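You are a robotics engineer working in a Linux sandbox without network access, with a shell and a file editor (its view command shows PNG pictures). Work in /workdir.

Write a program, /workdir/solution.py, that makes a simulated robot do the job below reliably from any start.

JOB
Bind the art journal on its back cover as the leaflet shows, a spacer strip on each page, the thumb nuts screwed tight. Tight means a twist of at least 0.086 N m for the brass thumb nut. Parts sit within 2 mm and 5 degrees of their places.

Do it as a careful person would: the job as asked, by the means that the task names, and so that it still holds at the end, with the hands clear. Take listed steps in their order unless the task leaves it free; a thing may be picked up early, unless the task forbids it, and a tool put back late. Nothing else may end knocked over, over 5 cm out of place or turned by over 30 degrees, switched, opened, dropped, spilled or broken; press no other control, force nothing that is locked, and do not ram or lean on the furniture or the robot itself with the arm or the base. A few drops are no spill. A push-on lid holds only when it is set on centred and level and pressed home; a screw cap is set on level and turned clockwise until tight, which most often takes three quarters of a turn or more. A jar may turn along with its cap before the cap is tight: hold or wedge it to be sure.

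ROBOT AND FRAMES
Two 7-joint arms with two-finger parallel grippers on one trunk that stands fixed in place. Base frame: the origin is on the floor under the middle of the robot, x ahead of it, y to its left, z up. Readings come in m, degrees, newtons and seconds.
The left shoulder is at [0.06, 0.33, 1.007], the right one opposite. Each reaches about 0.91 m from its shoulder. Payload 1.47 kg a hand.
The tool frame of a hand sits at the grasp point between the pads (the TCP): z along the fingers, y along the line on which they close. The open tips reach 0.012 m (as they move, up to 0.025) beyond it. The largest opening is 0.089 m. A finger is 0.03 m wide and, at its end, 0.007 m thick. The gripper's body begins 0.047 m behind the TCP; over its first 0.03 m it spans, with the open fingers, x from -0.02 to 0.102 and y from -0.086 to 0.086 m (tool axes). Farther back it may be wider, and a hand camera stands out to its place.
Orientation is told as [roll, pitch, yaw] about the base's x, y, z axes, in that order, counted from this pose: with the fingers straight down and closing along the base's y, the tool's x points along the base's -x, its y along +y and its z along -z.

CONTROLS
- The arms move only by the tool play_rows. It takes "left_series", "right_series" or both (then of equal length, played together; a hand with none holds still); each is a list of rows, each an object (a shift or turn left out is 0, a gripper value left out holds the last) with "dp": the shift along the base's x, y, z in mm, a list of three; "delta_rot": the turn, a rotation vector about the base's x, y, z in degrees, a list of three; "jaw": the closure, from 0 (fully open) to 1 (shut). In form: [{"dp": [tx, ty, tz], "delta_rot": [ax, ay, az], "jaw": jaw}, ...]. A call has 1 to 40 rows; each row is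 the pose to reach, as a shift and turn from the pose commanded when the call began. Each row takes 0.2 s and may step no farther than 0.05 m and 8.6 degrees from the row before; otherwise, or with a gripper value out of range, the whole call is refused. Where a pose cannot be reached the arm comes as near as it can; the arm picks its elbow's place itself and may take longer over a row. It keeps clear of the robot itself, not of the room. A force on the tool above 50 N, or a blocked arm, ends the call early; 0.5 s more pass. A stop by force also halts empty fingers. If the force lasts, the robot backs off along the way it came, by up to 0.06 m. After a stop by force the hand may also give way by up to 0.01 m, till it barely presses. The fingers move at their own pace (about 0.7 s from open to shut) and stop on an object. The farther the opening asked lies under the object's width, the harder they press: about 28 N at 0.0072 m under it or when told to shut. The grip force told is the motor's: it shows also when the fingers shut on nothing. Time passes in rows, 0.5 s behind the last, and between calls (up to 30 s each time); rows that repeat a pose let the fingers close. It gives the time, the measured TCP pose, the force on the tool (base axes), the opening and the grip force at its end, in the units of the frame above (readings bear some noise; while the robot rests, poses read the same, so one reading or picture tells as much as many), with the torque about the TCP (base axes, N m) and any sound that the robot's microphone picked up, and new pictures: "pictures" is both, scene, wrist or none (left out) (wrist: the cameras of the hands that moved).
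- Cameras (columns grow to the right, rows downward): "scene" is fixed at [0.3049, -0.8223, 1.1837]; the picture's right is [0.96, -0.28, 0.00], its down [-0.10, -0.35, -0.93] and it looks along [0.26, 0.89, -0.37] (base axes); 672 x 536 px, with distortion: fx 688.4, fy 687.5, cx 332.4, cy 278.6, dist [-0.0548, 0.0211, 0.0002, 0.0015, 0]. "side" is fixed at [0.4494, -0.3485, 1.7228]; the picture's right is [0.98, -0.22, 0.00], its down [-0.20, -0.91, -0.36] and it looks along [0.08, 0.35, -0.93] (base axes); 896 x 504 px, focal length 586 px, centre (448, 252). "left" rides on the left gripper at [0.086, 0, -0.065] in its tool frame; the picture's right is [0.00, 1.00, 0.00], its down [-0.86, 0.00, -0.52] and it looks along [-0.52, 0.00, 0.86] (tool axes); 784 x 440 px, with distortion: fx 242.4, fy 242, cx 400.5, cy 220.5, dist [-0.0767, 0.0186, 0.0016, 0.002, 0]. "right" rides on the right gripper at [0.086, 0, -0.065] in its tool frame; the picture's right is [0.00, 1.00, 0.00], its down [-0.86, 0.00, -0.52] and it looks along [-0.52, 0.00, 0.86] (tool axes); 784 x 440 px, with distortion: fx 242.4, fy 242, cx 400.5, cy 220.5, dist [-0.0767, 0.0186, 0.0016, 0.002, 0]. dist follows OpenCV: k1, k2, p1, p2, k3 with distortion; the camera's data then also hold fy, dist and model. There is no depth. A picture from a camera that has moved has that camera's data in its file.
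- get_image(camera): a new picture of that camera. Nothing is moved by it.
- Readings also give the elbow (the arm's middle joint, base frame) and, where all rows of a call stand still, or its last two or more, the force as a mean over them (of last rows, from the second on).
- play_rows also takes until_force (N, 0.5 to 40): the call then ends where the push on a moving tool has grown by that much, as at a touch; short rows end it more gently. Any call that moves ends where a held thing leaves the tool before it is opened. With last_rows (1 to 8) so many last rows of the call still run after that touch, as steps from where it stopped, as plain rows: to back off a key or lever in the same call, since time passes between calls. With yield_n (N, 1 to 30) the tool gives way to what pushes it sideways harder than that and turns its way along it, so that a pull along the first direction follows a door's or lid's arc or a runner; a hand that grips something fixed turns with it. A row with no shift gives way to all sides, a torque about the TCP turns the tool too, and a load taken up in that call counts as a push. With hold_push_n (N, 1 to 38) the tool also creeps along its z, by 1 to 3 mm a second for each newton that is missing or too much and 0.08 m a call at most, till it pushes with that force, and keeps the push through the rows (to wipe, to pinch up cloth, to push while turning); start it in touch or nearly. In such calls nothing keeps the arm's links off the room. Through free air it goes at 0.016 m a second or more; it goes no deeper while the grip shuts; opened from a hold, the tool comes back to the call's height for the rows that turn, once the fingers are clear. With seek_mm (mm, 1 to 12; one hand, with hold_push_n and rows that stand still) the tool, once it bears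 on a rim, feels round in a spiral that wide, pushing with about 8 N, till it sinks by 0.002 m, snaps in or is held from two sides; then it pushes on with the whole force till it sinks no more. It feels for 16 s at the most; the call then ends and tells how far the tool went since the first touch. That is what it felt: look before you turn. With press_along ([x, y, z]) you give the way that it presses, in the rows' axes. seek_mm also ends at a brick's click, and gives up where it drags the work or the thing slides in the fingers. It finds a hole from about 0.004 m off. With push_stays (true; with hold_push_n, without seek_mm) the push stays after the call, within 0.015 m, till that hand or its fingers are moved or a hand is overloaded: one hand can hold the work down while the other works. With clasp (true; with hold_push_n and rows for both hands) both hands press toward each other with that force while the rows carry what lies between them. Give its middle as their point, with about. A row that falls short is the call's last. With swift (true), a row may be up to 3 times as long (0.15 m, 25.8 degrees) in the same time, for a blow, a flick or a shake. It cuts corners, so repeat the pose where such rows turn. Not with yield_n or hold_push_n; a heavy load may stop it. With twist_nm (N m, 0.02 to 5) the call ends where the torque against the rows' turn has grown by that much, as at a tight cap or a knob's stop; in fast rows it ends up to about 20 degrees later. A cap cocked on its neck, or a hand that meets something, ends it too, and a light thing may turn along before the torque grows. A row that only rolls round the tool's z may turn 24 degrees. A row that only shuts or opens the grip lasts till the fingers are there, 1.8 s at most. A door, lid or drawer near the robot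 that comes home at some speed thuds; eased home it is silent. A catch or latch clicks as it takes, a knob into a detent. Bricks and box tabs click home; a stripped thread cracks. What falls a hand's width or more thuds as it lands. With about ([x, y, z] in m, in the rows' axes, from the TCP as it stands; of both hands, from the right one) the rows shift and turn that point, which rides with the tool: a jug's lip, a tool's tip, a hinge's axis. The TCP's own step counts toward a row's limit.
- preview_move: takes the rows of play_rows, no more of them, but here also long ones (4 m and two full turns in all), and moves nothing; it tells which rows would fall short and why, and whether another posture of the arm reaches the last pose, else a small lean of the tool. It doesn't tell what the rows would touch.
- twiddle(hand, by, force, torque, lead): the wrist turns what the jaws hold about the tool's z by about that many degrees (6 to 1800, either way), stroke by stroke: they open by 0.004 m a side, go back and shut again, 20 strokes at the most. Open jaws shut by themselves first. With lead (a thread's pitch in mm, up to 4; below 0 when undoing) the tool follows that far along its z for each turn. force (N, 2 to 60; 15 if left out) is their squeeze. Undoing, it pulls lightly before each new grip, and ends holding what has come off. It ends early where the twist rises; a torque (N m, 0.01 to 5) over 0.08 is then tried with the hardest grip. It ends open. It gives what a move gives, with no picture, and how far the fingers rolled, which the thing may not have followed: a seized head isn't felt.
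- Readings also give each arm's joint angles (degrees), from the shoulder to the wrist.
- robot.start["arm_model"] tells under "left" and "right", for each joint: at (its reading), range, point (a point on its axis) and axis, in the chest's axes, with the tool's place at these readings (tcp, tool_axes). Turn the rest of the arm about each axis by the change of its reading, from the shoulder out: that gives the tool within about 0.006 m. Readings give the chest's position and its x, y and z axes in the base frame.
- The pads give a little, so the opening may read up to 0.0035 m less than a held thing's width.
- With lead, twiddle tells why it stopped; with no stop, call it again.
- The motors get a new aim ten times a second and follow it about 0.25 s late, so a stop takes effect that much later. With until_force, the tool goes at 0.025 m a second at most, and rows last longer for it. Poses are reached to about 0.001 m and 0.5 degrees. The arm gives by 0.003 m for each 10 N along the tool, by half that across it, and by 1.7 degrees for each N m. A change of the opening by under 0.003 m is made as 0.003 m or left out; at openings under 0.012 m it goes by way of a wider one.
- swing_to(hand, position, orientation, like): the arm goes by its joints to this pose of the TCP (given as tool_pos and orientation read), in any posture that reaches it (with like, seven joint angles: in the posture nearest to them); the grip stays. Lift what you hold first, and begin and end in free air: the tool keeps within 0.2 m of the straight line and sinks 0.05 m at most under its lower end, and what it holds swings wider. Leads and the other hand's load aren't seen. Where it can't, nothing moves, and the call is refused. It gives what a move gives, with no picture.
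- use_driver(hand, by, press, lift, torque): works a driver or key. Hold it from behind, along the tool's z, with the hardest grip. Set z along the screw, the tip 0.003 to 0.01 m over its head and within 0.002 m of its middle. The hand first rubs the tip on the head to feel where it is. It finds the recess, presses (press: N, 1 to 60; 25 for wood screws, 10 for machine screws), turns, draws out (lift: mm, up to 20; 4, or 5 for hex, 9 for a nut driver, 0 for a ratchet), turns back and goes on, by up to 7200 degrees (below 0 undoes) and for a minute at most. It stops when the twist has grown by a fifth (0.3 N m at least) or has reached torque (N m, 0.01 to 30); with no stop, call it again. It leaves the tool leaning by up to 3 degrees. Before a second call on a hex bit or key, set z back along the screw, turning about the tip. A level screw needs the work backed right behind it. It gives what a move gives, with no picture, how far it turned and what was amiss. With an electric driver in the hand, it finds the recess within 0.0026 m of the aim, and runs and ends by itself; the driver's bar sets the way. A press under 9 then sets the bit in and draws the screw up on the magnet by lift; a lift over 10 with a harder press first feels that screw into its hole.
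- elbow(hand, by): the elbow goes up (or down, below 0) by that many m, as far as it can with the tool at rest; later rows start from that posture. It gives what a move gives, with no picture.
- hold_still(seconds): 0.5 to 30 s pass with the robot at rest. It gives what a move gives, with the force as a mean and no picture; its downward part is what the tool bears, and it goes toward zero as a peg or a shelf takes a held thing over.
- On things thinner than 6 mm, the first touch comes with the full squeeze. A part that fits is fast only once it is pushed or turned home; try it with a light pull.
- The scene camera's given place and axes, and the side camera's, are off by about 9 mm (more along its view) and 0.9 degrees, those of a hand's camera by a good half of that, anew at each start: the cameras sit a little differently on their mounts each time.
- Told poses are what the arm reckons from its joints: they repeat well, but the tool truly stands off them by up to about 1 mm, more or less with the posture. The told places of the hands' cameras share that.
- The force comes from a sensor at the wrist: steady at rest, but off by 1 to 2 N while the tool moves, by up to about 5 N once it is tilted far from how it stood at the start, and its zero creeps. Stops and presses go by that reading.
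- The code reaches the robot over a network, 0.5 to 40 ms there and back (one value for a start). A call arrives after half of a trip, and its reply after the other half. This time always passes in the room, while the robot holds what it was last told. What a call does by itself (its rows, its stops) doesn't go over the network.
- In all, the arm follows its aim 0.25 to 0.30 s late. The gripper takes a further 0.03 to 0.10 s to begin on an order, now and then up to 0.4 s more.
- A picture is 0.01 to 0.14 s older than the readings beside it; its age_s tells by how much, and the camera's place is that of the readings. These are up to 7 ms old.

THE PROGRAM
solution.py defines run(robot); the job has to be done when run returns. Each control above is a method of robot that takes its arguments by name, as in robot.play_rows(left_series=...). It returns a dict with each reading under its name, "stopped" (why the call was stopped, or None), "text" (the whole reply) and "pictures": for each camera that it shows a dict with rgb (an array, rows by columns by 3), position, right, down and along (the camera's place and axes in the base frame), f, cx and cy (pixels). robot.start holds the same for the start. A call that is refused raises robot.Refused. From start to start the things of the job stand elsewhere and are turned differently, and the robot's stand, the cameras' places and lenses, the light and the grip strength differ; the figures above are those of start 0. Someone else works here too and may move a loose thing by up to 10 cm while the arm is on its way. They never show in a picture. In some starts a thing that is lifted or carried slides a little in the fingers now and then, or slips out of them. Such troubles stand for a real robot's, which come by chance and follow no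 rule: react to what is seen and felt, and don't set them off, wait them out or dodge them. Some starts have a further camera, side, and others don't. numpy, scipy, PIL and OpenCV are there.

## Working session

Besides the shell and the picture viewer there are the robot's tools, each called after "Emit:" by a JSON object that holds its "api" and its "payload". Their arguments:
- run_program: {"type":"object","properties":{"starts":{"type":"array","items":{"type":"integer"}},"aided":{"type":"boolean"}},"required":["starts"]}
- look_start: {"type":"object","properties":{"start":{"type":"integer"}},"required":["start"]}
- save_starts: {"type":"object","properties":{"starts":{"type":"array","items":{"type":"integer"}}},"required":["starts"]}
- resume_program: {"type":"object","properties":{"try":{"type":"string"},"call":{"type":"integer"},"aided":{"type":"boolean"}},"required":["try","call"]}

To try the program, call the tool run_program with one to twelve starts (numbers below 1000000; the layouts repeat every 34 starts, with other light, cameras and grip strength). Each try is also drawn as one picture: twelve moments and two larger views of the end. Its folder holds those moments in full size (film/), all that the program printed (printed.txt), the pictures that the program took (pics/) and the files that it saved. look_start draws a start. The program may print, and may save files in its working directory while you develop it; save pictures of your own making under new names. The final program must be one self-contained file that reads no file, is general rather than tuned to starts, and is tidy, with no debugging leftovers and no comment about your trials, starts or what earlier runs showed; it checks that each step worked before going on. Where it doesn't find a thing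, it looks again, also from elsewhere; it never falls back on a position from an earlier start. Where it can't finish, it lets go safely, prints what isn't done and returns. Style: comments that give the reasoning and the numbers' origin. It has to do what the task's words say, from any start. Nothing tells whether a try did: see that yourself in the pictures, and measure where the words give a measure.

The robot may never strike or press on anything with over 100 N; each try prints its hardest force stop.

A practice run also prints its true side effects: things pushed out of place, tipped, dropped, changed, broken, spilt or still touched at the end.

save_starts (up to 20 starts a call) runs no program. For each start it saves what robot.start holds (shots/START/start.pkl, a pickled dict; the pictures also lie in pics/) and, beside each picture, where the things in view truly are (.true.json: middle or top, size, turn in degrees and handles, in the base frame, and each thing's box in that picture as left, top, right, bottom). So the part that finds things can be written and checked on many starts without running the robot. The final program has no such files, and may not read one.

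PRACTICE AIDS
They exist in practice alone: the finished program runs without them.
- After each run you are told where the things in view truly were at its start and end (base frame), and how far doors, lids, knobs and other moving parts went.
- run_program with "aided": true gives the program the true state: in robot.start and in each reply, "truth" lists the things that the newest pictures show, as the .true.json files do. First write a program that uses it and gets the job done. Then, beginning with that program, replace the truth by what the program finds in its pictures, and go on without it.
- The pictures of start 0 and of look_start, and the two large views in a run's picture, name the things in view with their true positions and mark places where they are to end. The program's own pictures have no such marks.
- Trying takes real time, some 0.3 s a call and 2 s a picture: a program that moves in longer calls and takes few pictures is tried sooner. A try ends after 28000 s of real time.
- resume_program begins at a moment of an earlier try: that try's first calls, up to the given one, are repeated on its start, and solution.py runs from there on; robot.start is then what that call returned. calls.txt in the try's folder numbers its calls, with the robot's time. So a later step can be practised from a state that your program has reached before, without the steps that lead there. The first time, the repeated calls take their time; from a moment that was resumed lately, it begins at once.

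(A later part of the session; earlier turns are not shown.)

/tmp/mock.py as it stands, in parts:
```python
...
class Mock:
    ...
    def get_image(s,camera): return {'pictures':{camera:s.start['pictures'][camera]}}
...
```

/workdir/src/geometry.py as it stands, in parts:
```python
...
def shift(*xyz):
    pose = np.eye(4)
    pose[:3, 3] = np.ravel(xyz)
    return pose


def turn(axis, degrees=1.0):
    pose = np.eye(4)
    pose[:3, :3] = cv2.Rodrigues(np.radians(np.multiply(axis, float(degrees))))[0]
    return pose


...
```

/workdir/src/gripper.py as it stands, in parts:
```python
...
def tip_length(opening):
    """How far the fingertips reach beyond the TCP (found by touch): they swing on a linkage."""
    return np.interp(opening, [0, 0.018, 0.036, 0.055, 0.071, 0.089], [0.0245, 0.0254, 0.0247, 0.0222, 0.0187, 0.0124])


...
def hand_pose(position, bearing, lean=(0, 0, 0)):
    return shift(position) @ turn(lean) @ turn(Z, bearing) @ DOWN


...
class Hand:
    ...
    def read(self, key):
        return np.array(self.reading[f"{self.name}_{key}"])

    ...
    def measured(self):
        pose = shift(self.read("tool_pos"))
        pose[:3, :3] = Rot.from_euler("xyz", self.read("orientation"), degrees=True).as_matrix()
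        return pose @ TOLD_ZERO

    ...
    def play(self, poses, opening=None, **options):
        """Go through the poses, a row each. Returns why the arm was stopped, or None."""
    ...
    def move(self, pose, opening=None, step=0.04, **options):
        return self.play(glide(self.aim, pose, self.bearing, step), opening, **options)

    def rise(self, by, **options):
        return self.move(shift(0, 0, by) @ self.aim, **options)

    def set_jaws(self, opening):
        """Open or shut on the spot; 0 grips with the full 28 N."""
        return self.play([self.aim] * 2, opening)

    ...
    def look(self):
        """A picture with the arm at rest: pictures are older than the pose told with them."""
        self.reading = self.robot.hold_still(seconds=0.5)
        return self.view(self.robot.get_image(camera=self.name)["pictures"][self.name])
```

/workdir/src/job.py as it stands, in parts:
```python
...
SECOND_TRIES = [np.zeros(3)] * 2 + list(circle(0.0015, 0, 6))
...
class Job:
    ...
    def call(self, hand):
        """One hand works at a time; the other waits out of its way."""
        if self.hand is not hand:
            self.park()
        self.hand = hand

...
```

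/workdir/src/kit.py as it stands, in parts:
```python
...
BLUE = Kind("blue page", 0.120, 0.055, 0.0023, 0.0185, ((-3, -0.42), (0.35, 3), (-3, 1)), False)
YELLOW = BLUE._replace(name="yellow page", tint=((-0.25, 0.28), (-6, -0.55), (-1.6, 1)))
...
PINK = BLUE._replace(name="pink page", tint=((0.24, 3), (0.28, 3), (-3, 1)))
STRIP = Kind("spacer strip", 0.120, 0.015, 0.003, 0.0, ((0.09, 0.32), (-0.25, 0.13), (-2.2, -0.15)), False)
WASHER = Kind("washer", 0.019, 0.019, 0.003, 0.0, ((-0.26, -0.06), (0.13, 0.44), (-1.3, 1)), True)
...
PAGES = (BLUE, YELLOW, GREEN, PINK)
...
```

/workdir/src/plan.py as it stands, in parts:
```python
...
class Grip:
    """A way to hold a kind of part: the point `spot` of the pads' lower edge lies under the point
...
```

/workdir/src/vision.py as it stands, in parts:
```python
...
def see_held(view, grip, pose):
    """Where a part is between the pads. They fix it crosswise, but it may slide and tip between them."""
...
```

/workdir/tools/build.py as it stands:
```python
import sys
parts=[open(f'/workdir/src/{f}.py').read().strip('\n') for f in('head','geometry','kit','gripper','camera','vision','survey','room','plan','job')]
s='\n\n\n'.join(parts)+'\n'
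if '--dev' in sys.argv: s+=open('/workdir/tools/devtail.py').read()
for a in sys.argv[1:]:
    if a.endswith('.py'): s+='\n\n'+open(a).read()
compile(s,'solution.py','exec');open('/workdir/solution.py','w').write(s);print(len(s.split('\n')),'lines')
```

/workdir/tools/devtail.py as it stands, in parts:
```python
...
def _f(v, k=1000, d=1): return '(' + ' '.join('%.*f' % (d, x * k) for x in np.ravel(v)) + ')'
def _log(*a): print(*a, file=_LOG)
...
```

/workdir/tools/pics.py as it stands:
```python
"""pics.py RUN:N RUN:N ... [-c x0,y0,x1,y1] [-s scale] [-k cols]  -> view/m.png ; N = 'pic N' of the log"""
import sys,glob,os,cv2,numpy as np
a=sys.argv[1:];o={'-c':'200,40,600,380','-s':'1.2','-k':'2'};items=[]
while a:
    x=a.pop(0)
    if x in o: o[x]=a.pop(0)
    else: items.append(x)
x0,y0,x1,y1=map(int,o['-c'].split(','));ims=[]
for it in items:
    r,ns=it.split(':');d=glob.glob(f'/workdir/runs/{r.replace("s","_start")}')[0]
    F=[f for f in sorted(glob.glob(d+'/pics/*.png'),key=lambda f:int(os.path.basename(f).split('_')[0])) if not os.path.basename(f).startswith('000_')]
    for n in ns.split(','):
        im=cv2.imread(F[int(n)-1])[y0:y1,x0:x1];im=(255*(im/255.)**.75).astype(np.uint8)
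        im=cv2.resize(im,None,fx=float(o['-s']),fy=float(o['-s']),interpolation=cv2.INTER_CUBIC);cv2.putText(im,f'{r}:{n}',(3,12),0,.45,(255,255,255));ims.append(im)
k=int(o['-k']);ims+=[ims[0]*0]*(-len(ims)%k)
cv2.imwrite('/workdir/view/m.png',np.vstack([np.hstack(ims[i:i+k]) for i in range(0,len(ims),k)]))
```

View /workdir/view/m.png

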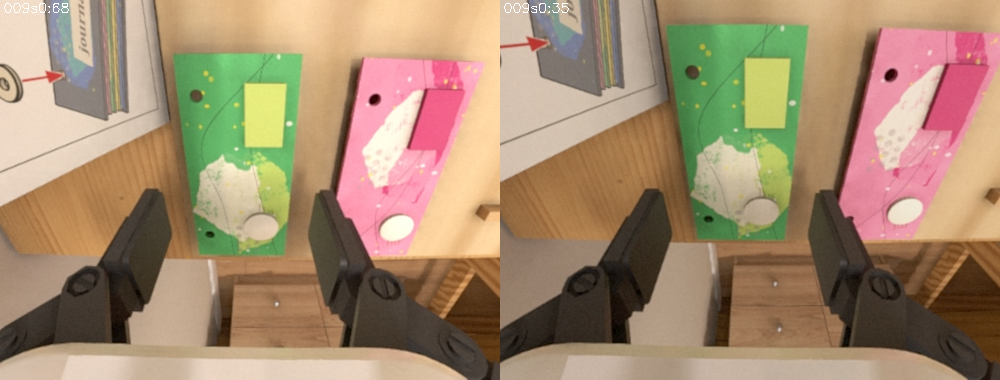

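```bash
cd /workdir
cat > tools/x1.py <<'E'
def _run(robot):
    job=Job(robot);hand=job.hands[1]
    T=robot.start['truth'];g=[t for t in T if t['name']=='pink page'][0];B=np.array([g['centre'][0]+.022,g['centre'][1]-.236,.757])
    mode=int(round((B[1]+.125)/.05))%2
    below=.0055
    def at(x,y,z,yaw=0): return hand_pose(B+[x,y,z-below+tip_length(.055)],-90+yaw)
    hand.move(at(-.106,.236,.07),.069);hand.look();hand.move(at(-.106,.236,.02));hand.move(at(-.106,.236,0),step=.003,until_force=5);hand.set_jaws(0)
    hand.rise(.06,step=.015);hand.move(at(.0005,0,.06));hand.look()
    for m in SECOND_TRIES:
        hand.move(at(.0005+m[0],m[1],.041),step=.01);hand.move(at(.0005+m[0],m[1],.033),step=.001,until_force=3)
        if hand.measured[2,3]<at(0,0,.0355)[2,3]: break
    c=np.array([.0005+m[0],m[1]])
    for trial in range(18):
        off=c+(0 if trial<6 else .0008)*np.array([np.cos(trial*2.1+.5),np.sin(trial*2.1+.5)])
        hand.move(at(*off,.032),step=.004)
        t0=hand.reading['time'];how=trial%2
        if how==0:
            n=36;rows=[]
            for i in range(1,n+1):
                r=.0003+.0011*i/n;a=i*2*np.pi/7
                rows.append(at(off[0]+r*np.cos(a),off[1]+r*np.sin(a),.0305-.0035*i/n,.35*np.sin(i*1.45)))
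            st=hand.play(rows,until_force=8)
        else:
            st=hand.play([hand.aim]*2,hold_push_n=3,seek_mm=2) if False else None
            hand.move(at(*off,.026),step=.001,until_force=4)
            if hand.measured[2,3]>at(0,0,.028)[2,3]:
                z0=hand.aim;rows=[]
                for i in range(1,25):
                    r=.0004+.001*i/24;a=i*2*np.pi/7
                    rows.append(shift(r*np.cos(a),r*np.sin(a),-.0005-.0008*i/24)@z0@turn(Z,.35*np.sin(i*1.45)))
                st=hand.play(rows,until_force=8)
            else: st='direct'
        hand.move(at(*off,.022),step=.002,until_force=5)
        _log('TRIAL',trial,how,_f(off),'OK' if hand.measured[2,3]<at(0,0,.025)[2,3] else 'FAIL',(st or '')[:18],'dt %.1f'%(hand.reading['time']-t0))
        if trial%6==5:
            hand.look();_log([(t['name'],t['centre'],t['tilt'],t['foot_top_z']) for t in _TRUTH[0] if t['name'] in('blue page','back cover')])
E
python3 tools/build.py --dev tools/x1.py
```

```text
1261 lines
```

Emit:
{"api": "run_program", "payload": {"starts": [0,22,1], "aided": true}}

```text
start 0: the program ran to its end; ended at 159 s after 74 calls; force stops 0; side effects: aj blue is still touched; picture: runs/010_start0/film.png
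truly, at the start (base frame, m): blue page middle [0.542, 0.211, 0.76], turned -90.0 degrees; spacer strip middle [0.528, 0.051, 0.758], turned -90.0 degrees; yellow page middle [0.626, -0.261, 0.76], turned -90.0 degrees; spacer strip middle [0.528, -0.101, 0.758], turned -90.0 degrees; green page middle [0.71, 0.211, 0.76], turned -90.0 degrees; spacer strip middle [0.572, 0.051, 0.758], turned -90.0 degrees; pink page middle [0.626, 0.211, 0.76], turned -90.0 degrees; spacer strip middle [0.572, -0.101, 0.758], turned -90.0 degrees; front cover middle [0.71, -0.261, 0.758], turned -90.0 degrees; cream washer middle [0.542, -0.23, 0.758], turned -90.0 degrees; cream washer middle [0.542, -0.29, 0.758], turned -90.0 degrees; brass thumb nut middle [0.717, -0.012, 0.755], turned -136.0 degrees; brass thumb nut middle [0.572, -0.326, 0.755], turned 106.0 degrees; binding board middle [0.626, -0.025, 0.75], turned -90.0 degrees; back cover middle [0.648, -0.025, 0.776], turned -90.0 degrees; letter y block middle [0.591, -0.403, 0.762], turned -90.0 degrees
truly, at the end (base frame, m): blue page middle [0.648, -0.025, 0.783], turned -90.0 degrees; spacer strip middle [0.528, 0.051, 0.758], turned -90.0 degrees; yellow page middle [0.626, -0.261, 0.76], turned -90.0 degrees; spacer strip middle [0.528, -0.101, 0.758], turned -90.0 degrees; green page middle [0.71, 0.211, 0.76], turned -90.0 degrees; spacer strip middle [0.572, 0.051, 0.758], turned -90.0 degrees; pink page middle [0.626, 0.211, 0.76], turned -90.0 degrees; spacer strip middle [0.572, -0.101, 0.758], turned -90.0 degrees; front cover middle [0.71, -0.261, 0.758], turned -90.0 degrees; cream washer middle [0.542, -0.23, 0.758], turned -90.0 degrees; cream washer middle [0.542, -0.29, 0.758], turned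 -90.0 degrees; brass thumb nut middle [0.717, -0.012, 0.755], turned -136.0 degrees; brass thumb nut middle [0.572, -0.326, 0.755], turned 106.0 degrees; back cover middle [0.648, -0.025, 0.776], turned -90.0 degrees; binding board middle [0.626, -0.025, 0.75], turned -90.0 degrees; journal leaflet middle [0.819, -0.025, 0.883], turned -90.0 degrees

start 22: the program ran to its end; ended at 171 s after 76 calls; force stops 0; side effects: aj blue is still touched; picture: runs/010_start22/film.png
truly, at the start (base frame, m): blue page middle [0.542, 0.311, 0.76], turned -90.0 degrees; spacer strip middle [0.528, 0.151, 0.758], turned -90.0 degrees; yellow page middle [0.626, -0.161, 0.76], turned -90.0 degrees; spacer strip middle [0.528, -0.001, 0.758], turned -90.0 degrees; green page middle [0.71, 0.311, 0.76], turned -90.0 degrees; spacer strip middle [0.572, 0.151, 0.758], turned -90.0 degrees; pink page middle [0.626, 0.311, 0.76], turned -90.0 degrees; spacer strip middle [0.572, -0.001, 0.758], turned -90.0 degrees; front cover middle [0.71, -0.161, 0.758], turned -90.0 degrees; cream washer middle [0.542, -0.13, 0.758], turned -90.0 degrees; cream washer middle [0.542, -0.19, 0.758], turned -90.0 degrees; brass thumb nut middle [0.611, 0.184, 0.755], turned -21.0 degrees; brass thumb nut middle [0.723, -0.01, 0.755], turned -10.0 degrees; letter y block middle [0.591, -0.303, 0.762], turned -90.0 degrees; back cover middle [0.648, 0.075, 0.776], turned -90.0 degrees; binding board middle [0.626, 0.075, 0.75], turned -90.0 degrees
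truly, at the end (base frame, m): blue page middle [0.648, 0.074, 0.782], turned -90.0 degrees; spacer strip middle [0.528, 0.151, 0.758], turned -90.0 degrees; yellow page middle [0.626, -0.161, 0.76], turned -90.0 degrees; spacer strip middle [0.528, -0.001, 0.758], turned -90.0 degrees; green page middle [0.71, 0.311, 0.76], turned -90.0 degrees; spacer strip middle [0.572, 0.151, 0.758], turned -90.0 degrees; pink page middle [0.626, 0.311, 0.76], turned -90.0 degrees; spacer strip middle [0.572, -0.001, 0.758], turned -90.0 degrees; front cover middle [0.71, -0.161, 0.758], turned -90.0 degrees; cream washer middle [0.542, -0.13, 0.758], turned -90.0 degrees; cream washer middle [0.542, -0.19, 0.758], turned -90.0 degrees; brass thumb nut middle [0.611, 0.184, 0.755], turned -21.0 degrees; brass thumb nut middle [0.723, -0.01, 0.755], turned -9.0 degrees; back cover middle [0.648, 0.075, 0.776], turned -90.0 degrees; binding board middle [0.626, 0.075, 0.75], turned -90.0 degrees; journal leaflet middle [0.819, 0.075, 0.883], turned -90.0 degrees

start 1: the program ran to its end; ended at 183 s after 78 calls; force stops 0; side effects: aj blue is still touched; picture: runs/010_start1/film.png
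truly, at the start (base frame, m): blue page middle [0.542, 0.261, 0.76], turned -90.0 degrees; spacer strip middle [0.528, 0.101, 0.758], turned -90.0 degrees; yellow page middle [0.626, -0.211, 0.76], turned -90.0 degrees; spacer strip middle [0.528, -0.051, 0.758], turned -90.0 degrees; green page middle [0.71, 0.261, 0.76], turned -90.0 degrees; spacer strip middle [0.572, 0.101, 0.758], turned -90.0 degrees; pink page middle [0.626, 0.261, 0.76], turned -90.0 degrees; spacer strip middle [0.572, -0.051, 0.758], turned -90.0 degrees; front cover middle [0.71, -0.211, 0.758], turned -90.0 degrees; cream washer middle [0.542, -0.18, 0.758], turned -90.0 degrees; cream washer middle [0.542, -0.24, 0.758], turned -90.0 degrees; brass thumb nut middle [0.702, 0.076, 0.755], turned -164.0 degrees; brass thumb nut middle [0.708, -0.028, 0.755], turned 31.0 degrees; binding board middle [0.626, 0.025, 0.75], turned -90.0 degrees; back cover middle [0.648, 0.025, 0.776], turned -90.0 degrees; letter y block middle [0.591, -0.353, 0.762], turned -90.0 degrees
truly, at the end (base frame, m): blue page middle [0.648, 0.024, 0.783], turned -90.0 degrees; spacer strip middle [0.528, 0.101, 0.758], turned -90.0 degrees; yellow page middle [0.626, -0.211, 0.76], turned -90.0 degrees; spacer strip middle [0.528, -0.051, 0.758], turned -90.0 degrees; green page middle [0.71, 0.261, 0.76], turned -90.0 degrees; spacer strip middle [0.572, 0.101, 0.758], turned -90.0 degrees; pink page middle [0.626, 0.261, 0.76], turned -90.0 degrees; spacer strip middle [0.572, -0.051, 0.758], turned -90.0 degrees; front cover middle [0.71, -0.211, 0.758], turned -90.0 degrees; cream washer middle [0.542, -0.18, 0.758], turned -90.0 degrees; cream washer middle [0.542, -0.24, 0.758], turned -90.0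 degrees; brass thumb nut middle [0.702, 0.076, 0.755], turned -164.0 degrees; brass thumb nut middle [0.708, -0.028, 0.755], turned 31.0 degrees; back cover middle [0.648, 0.025, 0.776], turned -90.0 degrees; binding board middle [0.626, 0.025, 0.75], turned -90.0 degrees; journal leaflet middle [0.819, 0.025, 0.883], turned -90.0 degrees
```

```bash
cd /workdir; for s in 0 22 1; do echo s$s; grep -E "^TRIAL" runs/010_start$s/log.txt | cut -c7-60 | paste - - | column -t -s$'\t'; grep -E "^\[" runs/010_start$s/log.txt | cut -c1-150|tail -1; grep END runs/010_start$s/log.txt; done; sed -n 4,24p runs/010_start1/log.txt | cut -c1-90
```

```text
s0
[('blue page', [0.648, -0.025, 0.783], 1, [0.779, 0.786]), ('back cover', [0.648, -0.025, 0.776], 0, [0.757, 0.795])]
END cpu 1 wall 261
s22
[('blue page', [0.648, 0.074, 0.782], 1, [0.779, 0.786]), ('back cover', [0.648, 0.075, 0.776], 0, [0.757, 0.795])]
END cpu 1 wall 282
s1
[('blue page', [0.648, 0.024, 0.783], 1, [0.779, 0.786]), ('back cover', [0.648, 0.025, 0.776], 0, [0.757, 0.795])]
END cpu 1 wall 311
  #5 t7 l n7 until=5 (541.5 260.9 773.3) F(0.1 0.1 0.3) Tz0.01 w68.8  
  #6 t8 l n2  (541.5 260.9 773.5) F(0.0 -0.2 0.4) Tz0.00 w54.8  
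  #7 t10 l n4  (541.3 261.6 833.5) F(0.0 -0.1 -0.2) Tz0.01 w54.8  
  #8 t12 l n7  (648.4 25.5 833.4) F(0.2 0.1 -0.1) Tz0.00 w54.8  
  #10 pic 2 left
  #11 t15 l n2  (648.3 25.0 815.0) F(0.1 0.0 0.3) Tz0.01 w54.8  
  #12 t18 l n9 until=3 (648.3 25.0 806.3) F(-0.3 0.0 -0.1) Tz0.00 w54.8  
  #13 t18 l n1  (648.3 25.1 805.2) F(0.0 -0.2 0.0) Tz0.01 w54.8  
  #14 t26 l n36 until=8 (649.3 25.6 801.0) F(-0.5 -0.5 0.1) Tz-0.01 w54.8  
  #15 t27 l n3 until=5 (647.9 25.0 796.0) F(-0.2 0.4 0.0) Tz0.01 w54.8  
TRIAL 0 0 (0.5 0.0) OK  dt 9.1
  #16 t28 l n3  (648.5 24.6 805.9) F(-0.4 0.2 0.3) Tz0.00 w54.8  
  #17 t30 l n7 until=4 (647.7 25.5 799.5) F(0.1 0.5 -0.5) Tz0.01 w54.8  
  #18 t31 l n2 until=5 (648.4 25.1 796.1) F(0.0 0.1 -0.2) Tz0.01 w54.8  
TRIAL 1 1 (0.5 0.0) OK direct dt 2.9
  #19 t33 l n3  (648.2 25.0 805.6) F(-0.3 0.0 -0.3) Tz0.00 w54.8  
  #20 t40 l n36 until=8 (649.6 25.8 800.7) F(-0.5 -0.1 0.4) Tz-0.02 w54.8  
  #21 t42 l n3 until=5 (648.0 24.8 795.6) F(-0.1 0.1 0.1) Tz0.00 w54.8  
TRIAL 2 0 (0.5 0.0) OK  dt 8.9
  #22 t43 l n3  (648.3 24.9 806.0) F(-0.2 -0.1 -0.1) Tz0.00 w54.8  
  #23 t45 l n7 until=4 (647.8 24.7 799.5) F(-0.2 0.0 0.1) Tz0.00 w54.8  bash: column: command not found
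bash: column: command not found
bash: column: command not found
```

```bash
cd /workdir; for s in 0 22 1; do echo s$s $(grep -E "^TRIAL" runs/010_start$s/log.txt | awk '{printf "%s:%s%s ", $3,$6,($7=="direct"?"d":($7=="stopped"?"S":""))}'); done; grep -B4 FAIL runs/010_start*/log.txt | cut -c14-120 | head -50
```

```text
s0 0:OK 1:OKd 0:OK 1:OKd 0:OK 1:OKd 0:OK 1:OKd 0:OK 1:OK 0:OK 1:OKd 0:OK 1:OKd 0:OK 1:OKd 0:OK 1:OK
s22 0:OK 1:OKd 0:OK 1:OKd 0:OK 1:OKd 0:OK 1:OKd 0:OK 1:FAIL 0:OK 1:OK 0:OK 1:OKd 0:OK 1:OK 0:OK 1:OK
s1 0:OK 1:OKd 0:OK 1:OKd 0:OK 1:OK 0:OK 1:OK 0:OK 1:OK 0:OK 1:OK 0:OK 1:OKd 0:OK 1:OK 0:OK 1:OK
t22/log.txt-  #42 t86 l n3  (649.6 75.6 805.9) F(-0.1 0.2 0.0) Tz-0.02 w54.7  
t22/log.txt-  #43 t88 l n7 until=4 (649.7 75.5 803.9) F(-0.2 0.1 0.9) Tz-0.01 w54.7 STOP stopped in row 7 (
t22/log.txt-  #44 t94 l n24 until=8 (648.8 76.0 803.6) F(0.9 -0.2 2.4) Tz0.00 w54.7  
t22/log.txt-  #45 t95 l n4 until=5 (648.9 75.8 803.9) F(0.1 0.4 1.9) Tz0.00 w54.7 STOP stopped in row 4 (le
t22/log.txt:TRIAL 9 1 (1.2 0.4) FAIL  dt 8.8
```

```bash
cd /workdir
cat > tools/x2.py <<'E'
def _run(robot):
    job=Job(robot);R,L=job.hands
    T=robot.start['truth'];g=[t for t in T if t['name']=='pink page'][0];B=np.array([g['centre'][0]+.022,g['centre'][1]-.236,.757])
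    def tr(name,p):
        c=[t for t in _TRUTH[0] if name in t['name']]
        return min(c,key=lambda t:np.linalg.norm(np.array(t['centre'])-p)) if c else None
    seq=[(L,'blue',BLUE,-106,236,.0055),(L,'strip',STRIP,-76,76,.0055),(L,'pink',PINK,-22,236,.0055),(L,'strip',STRIP,-120,76,.0055),(R,'yellow',YELLOW,-22,-236,.0055),(R,'strip',STRIP,-76,-76,.0055),(R,'washer',WASHER,-106,-205,.0055),(R,'washer',WASHER,-106,-265,.001)]
    for hand,name,kind,x,y,below in seq:
        job.call(hand)
        p=B+[x/1e3,y/1e3,0];at=lambda p,z:hand_pose(p+[0,0,z-below+tip_length(kind.width)],-90*hand.side)
        hand.move(at(p,.06),kind.width+.014);hand.look();t=tr(name,p)
        if t is None or np.linalg.norm(np.array(t['centre'])-p)>.005: _log('EVENT moved',name,t);continue
        hand.move(at(p,.015));hand.move(at(p,0),step=.003,until_force=5);hand.set_jaws(0)
        _log('EVENT grip',name,hand.read('gripper_width'))
        st=hand.rise(.06,step=.015)
        for goal in (B,p):
            st=st or hand.move(at(goal,.06))
            v=hand.look();q=hand.measured[:3,3]-[0,0,tip_length(kind.width)-below];t=tr(name,q)
            if st: _log('EVENT slip',name,st[:22],_f(q-B),t and (_f(t['centre']-B),t['tilt'],t['yaw']));break
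            f=see_held(v,Grip(kind,0),shift(q)@turn(Z,-90))
            _log('EVENT held',name,'true',_f([*(t['centre'][:2]-q[:2]),np.mean(t['foot_top_z'])-(kind.thick+(.003 if kind in PAGES else 0))/2-q[2]]),t['tilt'])
        if st: hand.set_jaws(.089);hand.look();continue
        hand.move(at(p,.012),step=.02);st=hand.move(at(p,0),step=.003,until_force=3);hand.set_jaws(kind.width+.012);hand.rise(.06)
        if st and 'left the' in st: _log('EVENT slip down',name)
    hand.reading=robot.get_image(camera='scene')
E
python3 tools/build.py --dev tools/x2.py
```

```text
1250 lines
```

Emit:
{"api": "run_program", "payload": {"starts": [5,2,3,4,6,7,13,14,39,48], "aided": true}}

```text
start 5: the program ran to its end; ended at 170 s after 138 calls; force stops 0; side effects: none; picture: runs/011_start5/film.png
truly, at the start (base frame, m): blue page middle [0.592, 0.111, 0.76], turned -90.0 degrees; spacer strip middle [0.578, -0.049, 0.758], turned -90.0 degrees; yellow page middle [0.676, -0.361, 0.76], turned -90.0 degrees; spacer strip middle [0.578, -0.201, 0.758], turned -90.0 degrees; green page middle [0.76, 0.111, 0.76], turned -90.0 degrees; spacer strip middle [0.622, -0.049, 0.758], turned -90.0 degrees; pink page middle [0.676, 0.111, 0.76], turned -90.0 degrees; spacer strip middle [0.622, -0.201, 0.758], turned -90.0 degrees; front cover middle [0.76, -0.361, 0.758], turned -90.0 degrees; cream washer middle [0.592, -0.33, 0.758], turned -90.0 degrees; cream washer middle [0.592, -0.39, 0.758], turned -90.0 degrees; brass thumb nut middle [0.547, -0.154, 0.746], turned -91.0 degrees; brass thumb nut middle [0.769, -0.147, 0.755], turned -82.0 degrees; letter y block middle [0.641, -0.503, 0.762], turned -90.0 degrees; letter k block middle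 [0.641, -0.551, 0.762], turned -90.0 degrees; letter e block middle [0.696, -0.503, 0.762], turned -90.0 degrees
truly, at the end (base frame, m): blue page middle [0.592, 0.11, 0.76], turned -90.0 degrees; spacer strip middle [0.578, -0.048, 0.758], turned -90.0 degrees; yellow page middle [0.676, -0.362, 0.76], turned -90.0 degrees; spacer strip middle [0.578, -0.201, 0.758], turned -90.0 degrees; green page middle [0.76, 0.111, 0.76], turned -90.0 degrees; spacer strip middle [0.623, -0.049, 0.758], turned -90.0 degrees; pink page middle [0.676, 0.111, 0.76], turned -90.0 degrees; spacer strip middle [0.622, -0.201, 0.758], turned -90.0 degrees; front cover middle [0.76, -0.361, 0.758], turned -90.0 degrees; cream washer middle [0.592, -0.33, 0.758], turned -75.0 degrees; cream washer middle [0.592, -0.389, 0.758], turned -90.0 degrees; brass thumb nut middle [0.547, -0.154, 0.746], turned -91.0 degrees; brass thumb nut middle [0.769, -0.147, 0.755], turned -82.0 degrees; letter y block middle [0.641, -0.503, 0.762], turned -90.0 degrees; letter e block middle [0.696, -0.503, 0.762], turned -90.0 degrees; letter k block middle [0.641, -0.551, 0.762], turned -90.0 degrees

start 2: the program ran to its end; ended at 159 s after 138 calls; force stops 0; side effects: none; picture: runs/011_start2/film.png
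truly, at the start (base frame, m): blue page middle [0.542, 0.261, 0.76], turned -90.0 degrees; spacer strip middle [0.528, 0.101, 0.758], turned -90.0 degrees; yellow page middle [0.626, -0.211, 0.76], turned -90.0 degrees; spacer strip middle [0.528, -0.051, 0.758], turned -90.0 degrees; green page middle [0.71, 0.261, 0.76], turned -90.0 degrees; spacer strip middle [0.572, 0.101, 0.758], turned -90.0 degrees; pink page middle [0.626, 0.261, 0.76], turned -90.0 degrees; spacer strip middle [0.572, -0.051, 0.758], turned -90.0 degrees; front cover middle [0.71, -0.211, 0.758], turned -90.0 degrees; cream washer middle [0.542, -0.18, 0.758], turned -90.0 degrees; cream washer middle [0.542, -0.24, 0.758], turned -90.0 degrees; brass thumb nut middle [0.686, 0.139, 0.755], turned -41.0 degrees; brass thumb nut middle [0.799, -0.252, 0.746], turned -128.0 degrees; letter y block middle [0.591, -0.353, 0.762], turned -90.0 degrees; letter k block middle [0.591, -0.401, 0.762], turned -90.0 degrees; letter e block middle [0.646, -0.353, 0.762], turned -90.0 degrees
truly, at the end (base frame, m): blue page middle [0.542, 0.261, 0.76], turned -90.0 degrees; spacer strip middle [0.528, 0.101, 0.758], turned -90.0 degrees; yellow page middle [0.626, -0.211, 0.76], turned -90.0 degrees; spacer strip middle [0.528, -0.051, 0.758], turned -90.0 degrees; green page middle [0.71, 0.261, 0.76], turned -90.0 degrees; spacer strip middle [0.572, 0.101, 0.758], turned -90.0 degrees; pink page middle [0.626, 0.261, 0.76], turned -90.0 degrees; spacer strip middle [0.572, -0.051, 0.758], turned -90.0 degrees; front cover middle [0.71, -0.211, 0.758], turned -90.0 degrees; cream washer middle [0.542, -0.18, 0.758], turned -90.0 degrees; cream washer middle [0.543, -0.24, 0.758], turned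 -90.0 degrees; brass thumb nut middle [0.686, 0.139, 0.755], turned -41.0 degrees; brass thumb nut middle [0.799, -0.252, 0.746], turned -128.0 degrees; letter y block middle [0.591, -0.353, 0.762], turned -90.0 degrees; letter e block middle [0.646, -0.353, 0.762], turned -90.0 degrees; letter k block middle [0.591, -0.401, 0.762], turned -90.0 degrees

start 3: the program ran to its end; ended at 170 s after 138 calls; force stops 0; side effects: none; picture: runs/011_start3/film.png
truly, at the start (base frame, m): blue page middle [0.542, 0.261, 0.76], turned -90.0 degrees; spacer strip middle [0.528, 0.101, 0.758], turned -90.0 degrees; yellow page middle [0.626, -0.211, 0.76], turned -90.0 degrees; spacer strip middle [0.528, -0.051, 0.758], turned -90.0 degrees; green page middle [0.71, 0.261, 0.76], turned -90.0 degrees; spacer strip middle [0.572, 0.101, 0.758], turned -90.0 degrees; pink page middle [0.626, 0.261, 0.76], turned -90.0 degrees; spacer strip middle [0.572, -0.051, 0.758], turned -90.0 degrees; front cover middle [0.71, -0.211, 0.758], turned -90.0 degrees; cream washer middle [0.542, -0.18, 0.758], turned -90.0 degrees; cream washer middle [0.542, -0.24, 0.758], turned -90.0 degrees; brass thumb nut middle [0.707, 0.055, 0.755], turned 156.0 degrees; brass thumb nut middle [0.698, -0.089, 0.755], turned -176.0 degrees; letter y block middle [0.591, -0.353, 0.762], turned -90.0 degrees; binding board middle [0.626, 0.025, 0.75], turned -90.0 degrees; back cover middle [0.648, 0.025, 0.776], turned -90.0 degrees
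truly, at the end (base frame, m): blue page middle [0.541, 0.261, 0.76], turned -90.0 degrees; spacer strip middle [0.527, 0.101, 0.758], turned -90.0 degrees; yellow page middle [0.626, -0.21, 0.76], turned -90.0 degrees; spacer strip middle [0.528, -0.051, 0.758], turned -90.0 degrees; green page middle [0.71, 0.261, 0.76], turned -90.0 degrees; spacer strip middle [0.571, 0.101, 0.758], turned -90.0 degrees; pink page middle [0.626, 0.261, 0.76], turned -90.0 degrees; spacer strip middle [0.572, -0.05, 0.758], turned -90.0 degrees; front cover middle [0.71, -0.211, 0.758], turned -90.0 degrees; cream washer middle [0.543, -0.18, 0.758], turned -90.0 degrees; cream washer middle [0.543, -0.24, 0.758], turned -90.0 degrees; brass thumb nut middle [0.707, 0.055, 0.755], turned 156.0 degrees; brass thumb nut middle [0.698, -0.089, 0.755], turned -176.0 degrees; letter y block middle [0.591, -0.353, 0.762], turned -90.0 degrees; letter e block middle [0.646, -0.353, 0.762], turned -90.0 degrees; letter k block middle [0.591, -0.401, 0.762], turned -90.0 degrees

start 4: the program ran to its end; ended at 167 s after 138 calls; force stops 0; side effects: none; picture: runs/011_start4/film.png
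truly, at the start (base frame, m): blue page middle [0.542, 0.261, 0.76], turned -90.0 degrees; spacer strip middle [0.528, 0.101, 0.758], turned -90.0 degrees; yellow page middle [0.626, -0.211, 0.76], turned -90.0 degrees; spacer strip middle [0.528, -0.051, 0.758], turned -90.0 degrees; green page middle [0.71, 0.261, 0.76], turned -90.0 degrees; spacer strip middle [0.572, 0.101, 0.758], turned -90.0 degrees; pink page middle [0.626, 0.261, 0.76], turned -90.0 degrees; spacer strip middle [0.572, -0.051, 0.758], turned -90.0 degrees; front cover middle [0.71, -0.211, 0.758], turned -90.0 degrees; cream washer middle [0.542, -0.18, 0.758], turned -90.0 degrees; cream washer middle [0.542, -0.24, 0.758], turned -90.0 degrees; brass thumb nut middle [0.702, -0.005, 0.755], turned -65.0 degrees; brass thumb nut middle [0.698, 0.12, 0.755], turned -113.0 degrees; letter y block middle [0.591, -0.353, 0.762], turned -90.0 degrees; back cover middle [0.648, 0.025, 0.776], turned -90.0 degrees; binding board middle [0.626, 0.025, 0.75], turned -90.0 degrees
truly, at the end (base frame, m): blue page middle [0.542, 0.261, 0.76], turned -90.0 degrees; spacer strip middle [0.528, 0.101, 0.758], turned -90.0 degrees; yellow page middle [0.626, -0.211, 0.76], turned -90.0 degrees; spacer strip middle [0.528, -0.051, 0.758], turned -90.0 degrees; green page middle [0.71, 0.261, 0.76], turned -90.0 degrees; spacer strip middle [0.572, 0.1, 0.758], turned -90.0 degrees; pink page middle [0.626, 0.261, 0.76], turned -90.0 degrees; spacer strip middle [0.572, -0.05, 0.758], turned -90.0 degrees; front cover middle [0.71, -0.211, 0.758], turned -90.0 degrees; cream washer middle [0.542, -0.179, 0.758], turned -90.0 degrees; cream washer middle [0.542, -0.241, 0.758], turned -70.0 degrees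; brass thumb nut middle [0.702, -0.005, 0.755], turned -65.0 degrees; brass thumb nut middle [0.698, 0.12, 0.755], turned -114.0 degrees; letter y block middle [0.591, -0.353, 0.762], turned -90.0 degrees; letter e block middle [0.646, -0.353, 0.762], turned -90.0 degrees; letter k block middle [0.591, -0.401, 0.762], turned -90.0 degrees

start 6: the program ran to its end; ended at 158 s after 134 calls; force stops 0; side effects: none; picture: runs/011_start6/film.png
truly, at the start (base frame, m): blue page middle [0.542, 0.161, 0.76], turned -90.0 degrees; spacer strip middle [0.528, 0.001, 0.758], turned -90.0 degrees; yellow page middle [0.626, -0.311, 0.76], turned -90.0 degrees; spacer strip middle [0.528, -0.151, 0.758], turned -90.0 degrees; green page middle [0.71, 0.161, 0.76], turned -90.0 degrees; spacer strip middle [0.572, 0.001, 0.758], turned -90.0 degrees; pink page middle [0.626, 0.161, 0.76], turned -90.0 degrees; spacer strip middle [0.572, -0.151, 0.758], turned -90.0 degrees; front cover middle [0.71, -0.311, 0.758], turned -90.0 degrees; cream washer middle [0.542, -0.28, 0.758], turned -90.0 degrees; cream washer middle [0.542, -0.34, 0.758], turned -90.0 degrees; brass thumb nut middle [0.706, -0.143, 0.755], turned -129.0 degrees; brass thumb nut middle [0.698, -0.19, 0.755], turned 69.0 degrees; binding board middle [0.626, -0.075, 0.75], turned -90.0 degrees; back cover middle [0.648, -0.075, 0.776], turned -90.0 degrees; letter y block middle [0.591, -0.453, 0.762], turned -90.0 degrees
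truly, at the end (base frame, m): blue page middle [0.542, 0.16, 0.76], turned -90.0 degrees; spacer strip middle [0.528, 0.001, 0.758], turned -90.0 degrees; yellow page middle [0.626, -0.312, 0.76], turned -90.0 degrees; spacer strip middle [0.528, -0.151, 0.758], turned -90.0 degrees; green page middle [0.71, 0.161, 0.76], turned -90.0 degrees; spacer strip middle [0.572, 0.001, 0.758], turned -90.0 degrees; pink page middle [0.626, 0.162, 0.76], turned -90.0 degrees; spacer strip middle [0.573, -0.15, 0.758], turned -90.0 degrees; front cover middle [0.71, -0.311, 0.758], turned -90.0 degrees; cream washer middle [0.543, -0.28, 0.758], turned -71.0 degrees; cream washer middle [0.62, -0.147, 0.757], turned -144.0 degrees; brass thumb nut middle [0.706, -0.143, 0.755], turned -129.0 degrees; brass thumb nut middle [0.698, -0.19, 0.755], turned 69.0 degrees; back cover middle [0.648, -0.075, 0.776], turned -90.0 degrees; binding board middle [0.626, -0.075, 0.75], turned -90.0 degrees; journal leaflet middle [0.819, -0.075, 0.883], turned -90.0 degrees

start 7: the program ran to its end; ended at 162 s after 138 calls; force stops 0; side effects: none; picture: runs/011_start7/film.png
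truly, at the start (base frame, m): blue page middle [0.542, 0.111, 0.76], turned -90.0 degrees; spacer strip middle [0.528, -0.049, 0.758], turned -90.0 degrees; yellow page middle [0.626, -0.361, 0.76], turned -90.0 degrees; spacer strip middle [0.528, -0.201, 0.758], turned -90.0 degrees; green page middle [0.71, 0.111, 0.76], turned -90.0 degrees; spacer strip middle [0.572, -0.049, 0.758], turned -90.0 degrees; pink page middle [0.626, 0.111, 0.76], turned -90.0 degrees; spacer strip middle [0.572, -0.201, 0.758], turned -90.0 degrees; front cover middle [0.71, -0.361, 0.758], turned -90.0 degrees; cream washer middle [0.542, -0.33, 0.758], turned -90.0 degrees; cream washer middle [0.542, -0.39, 0.758], turned -90.0 degrees; brass thumb nut middle [0.683, 0.006, 0.755], turned -77.0 degrees; brass thumb nut middle [0.642, -0.213, 0.755], turned -115.0 degrees; back cover middle [0.648, -0.125, 0.776], turned -90.0 degrees; binding board middle [0.626, -0.125, 0.75], turned -90.0 degrees; journal leaflet middle [0.819, -0.125, 0.883], turned -90.0 degrees
truly, at the end (base frame, m): blue page middle [0.542, 0.112, 0.76], turned -90.0 degrees; spacer strip middle [0.528, -0.049, 0.758], turned -90.0 degrees; yellow page middle [0.626, -0.361, 0.76], turned -90.0 degrees; spacer strip middle [0.528, -0.201, 0.758], turned -90.0 degrees; green page middle [0.71, 0.111, 0.76], turned -90.0 degrees; spacer strip middle [0.572, -0.049, 0.758], turned -90.0 degrees; pink page middle [0.626, 0.111, 0.76], turned -90.0 degrees; spacer strip middle [0.572, -0.2, 0.758], turned -90.0 degrees; front cover middle [0.71, -0.361, 0.758], turned -90.0 degrees; cream washer middle [0.542, -0.33, 0.758], turned -90.0 degrees; cream washer middle [0.542, -0.39, 0.758], turned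 -90.0 degrees; brass thumb nut middle [0.683, 0.006, 0.755], turned -77.0 degrees; brass thumb nut middle [0.642, -0.213, 0.755], turned -115.0 degrees; letter y block middle [0.591, -0.503, 0.762], turned -90.0 degrees; letter e block middle [0.646, -0.503, 0.762], turned -90.0 degrees; letter k block middle [0.591, -0.551, 0.762], turned -90.0 degrees

start 13: the program ran to its end; ended at 160 s after 138 calls; force stops 0; side effects: none; picture: runs/011_start13/film.png
truly, at the start (base frame, m): blue page middle [0.542, 0.211, 0.76], turned -90.0 degrees; spacer strip middle [0.528, 0.051, 0.758], turned -90.0 degrees; yellow page middle [0.626, -0.261, 0.76], turned -90.0 degrees; spacer strip middle [0.528, -0.101, 0.758], turned -90.0 degrees; green page middle [0.71, 0.211, 0.76], turned -90.0 degrees; spacer strip middle [0.572, 0.051, 0.758], turned -90.0 degrees; pink page middle [0.626, 0.211, 0.76], turned -90.0 degrees; spacer strip middle [0.572, -0.101, 0.758], turned -90.0 degrees; front cover middle [0.71, -0.261, 0.758], turned -90.0 degrees; cream washer middle [0.542, -0.23, 0.758], turned -90.0 degrees; cream washer middle [0.542, -0.29, 0.758], turned -90.0 degrees; brass thumb nut middle [0.605, 0.063, 0.755], turned 60.0 degrees; brass thumb nut middle [0.676, -0.129, 0.755], turned 122.0 degrees; binding board middle [0.626, -0.025, 0.75], turned -90.0 degrees; back cover middle [0.648, -0.025, 0.776], turned -90.0 degrees; letter y block middle [0.591, -0.403, 0.762], turned -90.0 degrees
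truly, at the end (base frame, m): blue page middle [0.542, 0.212, 0.76], turned -90.0 degrees; spacer strip middle [0.528, 0.051, 0.758], turned -90.0 degrees; yellow page middle [0.626, -0.26, 0.76], turned -90.0 degrees; spacer strip middle [0.528, -0.101, 0.758], turned -90.0 degrees; green page middle [0.71, 0.211, 0.76], turned -90.0 degrees; spacer strip middle [0.572, 0.051, 0.758], turned -90.0 degrees; pink page middle [0.627, 0.211, 0.76], turned -90.0 degrees; spacer strip middle [0.572, -0.1, 0.758], turned -90.0 degrees; front cover middle [0.71, -0.261, 0.758], turned -90.0 degrees; cream washer middle [0.542, -0.23, 0.758], turned -90.0 degrees; cream washer middle [0.543, -0.29, 0.758], turned -90.0 degrees; brass thumb nut middle [0.605, 0.063, 0.755], turned 60.0 degrees; brass thumb nut middle [0.676, -0.129, 0.755], turned 122.0 degrees; letter y block middle [0.591, -0.403, 0.762], turned -90.0 degrees; letter e block middle [0.646, -0.403, 0.762], turned -90.0 degrees; letter k block middle [0.591, -0.451, 0.762], turned -90.0 degrees

start 14: the program ran to its end; ended at 158 s after 138 calls; force stops 0; side effects: none; picture: runs/011_start14/film.png
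truly, at the start (base frame, m): blue page middle [0.542, 0.311, 0.76], turned -90.0 degrees; spacer strip middle [0.528, 0.151, 0.758], turned -90.0 degrees; yellow page middle [0.626, -0.161, 0.76], turned -90.0 degrees; spacer strip middle [0.528, -0.001, 0.758], turned -90.0 degrees; green page middle [0.71, 0.311, 0.76], turned -90.0 degrees; spacer strip middle [0.572, 0.151, 0.758], turned -90.0 degrees; pink page middle [0.626, 0.311, 0.76], turned -90.0 degrees; spacer strip middle [0.572, -0.001, 0.758], turned -90.0 degrees; front cover middle [0.71, -0.161, 0.758], turned -90.0 degrees; cream washer middle [0.542, -0.13, 0.758], turned -90.0 degrees; cream washer middle [0.542, -0.19, 0.758], turned -90.0 degrees; brass thumb nut middle [0.704, 0.115, 0.755], turned 126.0 degrees; brass thumb nut middle [0.674, 0.181, 0.755], turned -141.0 degrees; binding board middle [0.626, 0.075, 0.75], turned -90.0 degrees; back cover middle [0.648, 0.075, 0.776], turned -90.0 degrees; letter y block middle [0.591, -0.303, 0.762], turned -90.0 degrees
truly, at the end (base frame, m): blue page middle [0.542, 0.311, 0.76], turned -90.0 degrees; spacer strip middle [0.528, 0.151, 0.758], turned -90.0 degrees; yellow page middle [0.626, -0.161, 0.76], turned -90.0 degrees; spacer strip middle [0.528, -0.001, 0.758], turned -90.0 degrees; green page middle [0.71, 0.311, 0.76], turned -90.0 degrees; spacer strip middle [0.572, 0.152, 0.758], turned -90.0 degrees; pink page middle [0.626, 0.311, 0.76], turned -90.0 degrees; spacer strip middle [0.573, -0.001, 0.758], turned -90.0 degrees; front cover middle [0.71, -0.161, 0.758], turned -90.0 degrees; cream washer middle [0.542, -0.13, 0.758], turned -105.0 degrees; cream washer middle [0.542, -0.189, 0.758], turned -90.0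 degrees; brass thumb nut middle [0.704, 0.115, 0.755], turned 126.0 degrees; brass thumb nut middle [0.674, 0.181, 0.755], turned -141.0 degrees; letter y block middle [0.591, -0.303, 0.762], turned -90.0 degrees; letter e block middle [0.646, -0.303, 0.762], turned -90.0 degrees; letter k block middle [0.591, -0.351, 0.762], turned -90.0 degrees

start 39: the program ran to its end; ended at 163 s after 138 calls; force stops 0; side effects: none; picture: runs/011_start39/film.png
truly, at the start (base frame, m): blue page middle [0.592, 0.111, 0.76], turned -90.0 degrees; spacer strip middle [0.578, -0.049, 0.758], turned -90.0 degrees; yellow page middle [0.676, -0.361, 0.76], turned -90.0 degrees; spacer strip middle [0.578, -0.201, 0.758], turned -90.0 degrees; green page middle [0.76, 0.111, 0.76], turned -90.0 degrees; spacer strip middle [0.622, -0.049, 0.758], turned -90.0 degrees; pink page middle [0.676, 0.111, 0.76], turned -90.0 degrees; spacer strip middle [0.622, -0.201, 0.758], turned -90.0 degrees; front cover middle [0.76, -0.361, 0.758], turned -90.0 degrees; cream washer middle [0.592, -0.33, 0.758], turned -90.0 degrees; cream washer middle [0.592, -0.39, 0.758], turned -90.0 degrees; brass thumb nut middle [0.547, -0.154, 0.746], turned -91.0 degrees; brass thumb nut middle [0.769, -0.147, 0.755], turned -82.0 degrees; letter y block middle [0.641, -0.503, 0.762], turned -90.0 degrees; letter e block middle [0.696, -0.503, 0.762], turned -90.0 degrees; letter k block middle [0.641, -0.551, 0.762], turned -90.0 degrees
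truly, at the end (base frame, m): blue page middle [0.593, 0.111, 0.76], turned -90.0 degrees; spacer strip middle [0.578, -0.049, 0.758], turned -90.0 degrees; yellow page middle [0.676, -0.361, 0.76], turned -90.0 degrees; spacer strip middle [0.578, -0.201, 0.758], turned -90.0 degrees; green page middle [0.76, 0.111, 0.76], turned -90.0 degrees; spacer strip middle [0.623, -0.049, 0.758], turned -90.0 degrees; pink page middle [0.676, 0.112, 0.76], turned -90.0 degrees; spacer strip middle [0.622, -0.201, 0.758], turned -90.0 degrees; front cover middle [0.76, -0.361, 0.758], turned -90.0 degrees; cream washer middle [0.592, -0.33, 0.758], turned -90.0 degrees; cream washer middle [0.592, -0.39, 0.758], turned -90.0 degrees; brass thumb nut middle [0.547, -0.154, 0.746], turned -91.0 degrees; brass thumb nut middle [0.769, -0.147, 0.755], turned -82.0 degrees; letter y block middle [0.641, -0.503, 0.762], turned -90.0 degrees; letter e block middle [0.696, -0.503, 0.762], turned -90.0 degrees; letter k block middle [0.641, -0.551, 0.762], turned -90.0 degrees

start 48: the program ran to its end; ended at 167 s after 138 calls; force stops 0; side effects: none; picture: runs/011_start48/film.png
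truly, at the start (base frame, m): blue page middle [0.542, 0.311, 0.76], turned -90.0 degrees; spacer strip middle [0.528, 0.151, 0.758], turned -90.0 degrees; yellow page middle [0.626, -0.161, 0.76], turned -90.0 degrees; spacer strip middle [0.528, -0.001, 0.758], turned -90.0 degrees; green page middle [0.71, 0.311, 0.76], turned -90.0 degrees; spacer strip middle [0.572, 0.151, 0.758], turned -90.0 degrees; pink page middle [0.626, 0.311, 0.76], turned -90.0 degrees; spacer strip middle [0.572, -0.001, 0.758], turned -90.0 degrees; front cover middle [0.71, -0.161, 0.758], turned -90.0 degrees; cream washer middle [0.542, -0.13, 0.758], turned -90.0 degrees; cream washer middle [0.542, -0.19, 0.758], turned -90.0 degrees; brass thumb nut middle [0.704, 0.115, 0.755], turned 126.0 degrees; brass thumb nut middle [0.674, 0.181, 0.755], turned -141.0 degrees; binding board middle [0.626, 0.075, 0.75], turned -90.0 degrees; back cover middle [0.648, 0.075, 0.776], turned -90.0 degrees
truly, at the end (base frame, m): blue page middle [0.542, 0.311, 0.76], turned -90.0 degrees; spacer strip middle [0.528, 0.15, 0.758], turned -90.0 degrees; yellow page middle [0.627, -0.161, 0.76], turned -90.0 degrees; spacer strip middle [0.528, -0.001, 0.758], turned -90.0 degrees; green page middle [0.71, 0.311, 0.76], turned -90.0 degrees; spacer strip middle [0.572, 0.151, 0.758], turned -90.0 degrees; pink page middle [0.626, 0.311, 0.76], turned -90.0 degrees; spacer strip middle [0.572, -0.001, 0.758], turned -90.0 degrees; front cover middle [0.71, -0.161, 0.758], turned -90.0 degrees; cream washer middle [0.542, -0.13, 0.758], turned -90.0 degrees; cream washer middle [0.542, -0.19, 0.758], turned -90.0 degrees; brass thumb nut middle [0.704, 0.115, 0.755], turned 126.0 degrees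; brass thumb nut middle [0.674, 0.181, 0.755], turned -141.0 degrees; letter e block middle [0.646, -0.303, 0.762], turned -90.0 degrees; letter k block middle [0.591, -0.351, 0.762], turned -90.0 degrees; letter t block middle [0.646, -0.351, 0.762], turned -90.0 degrees
```

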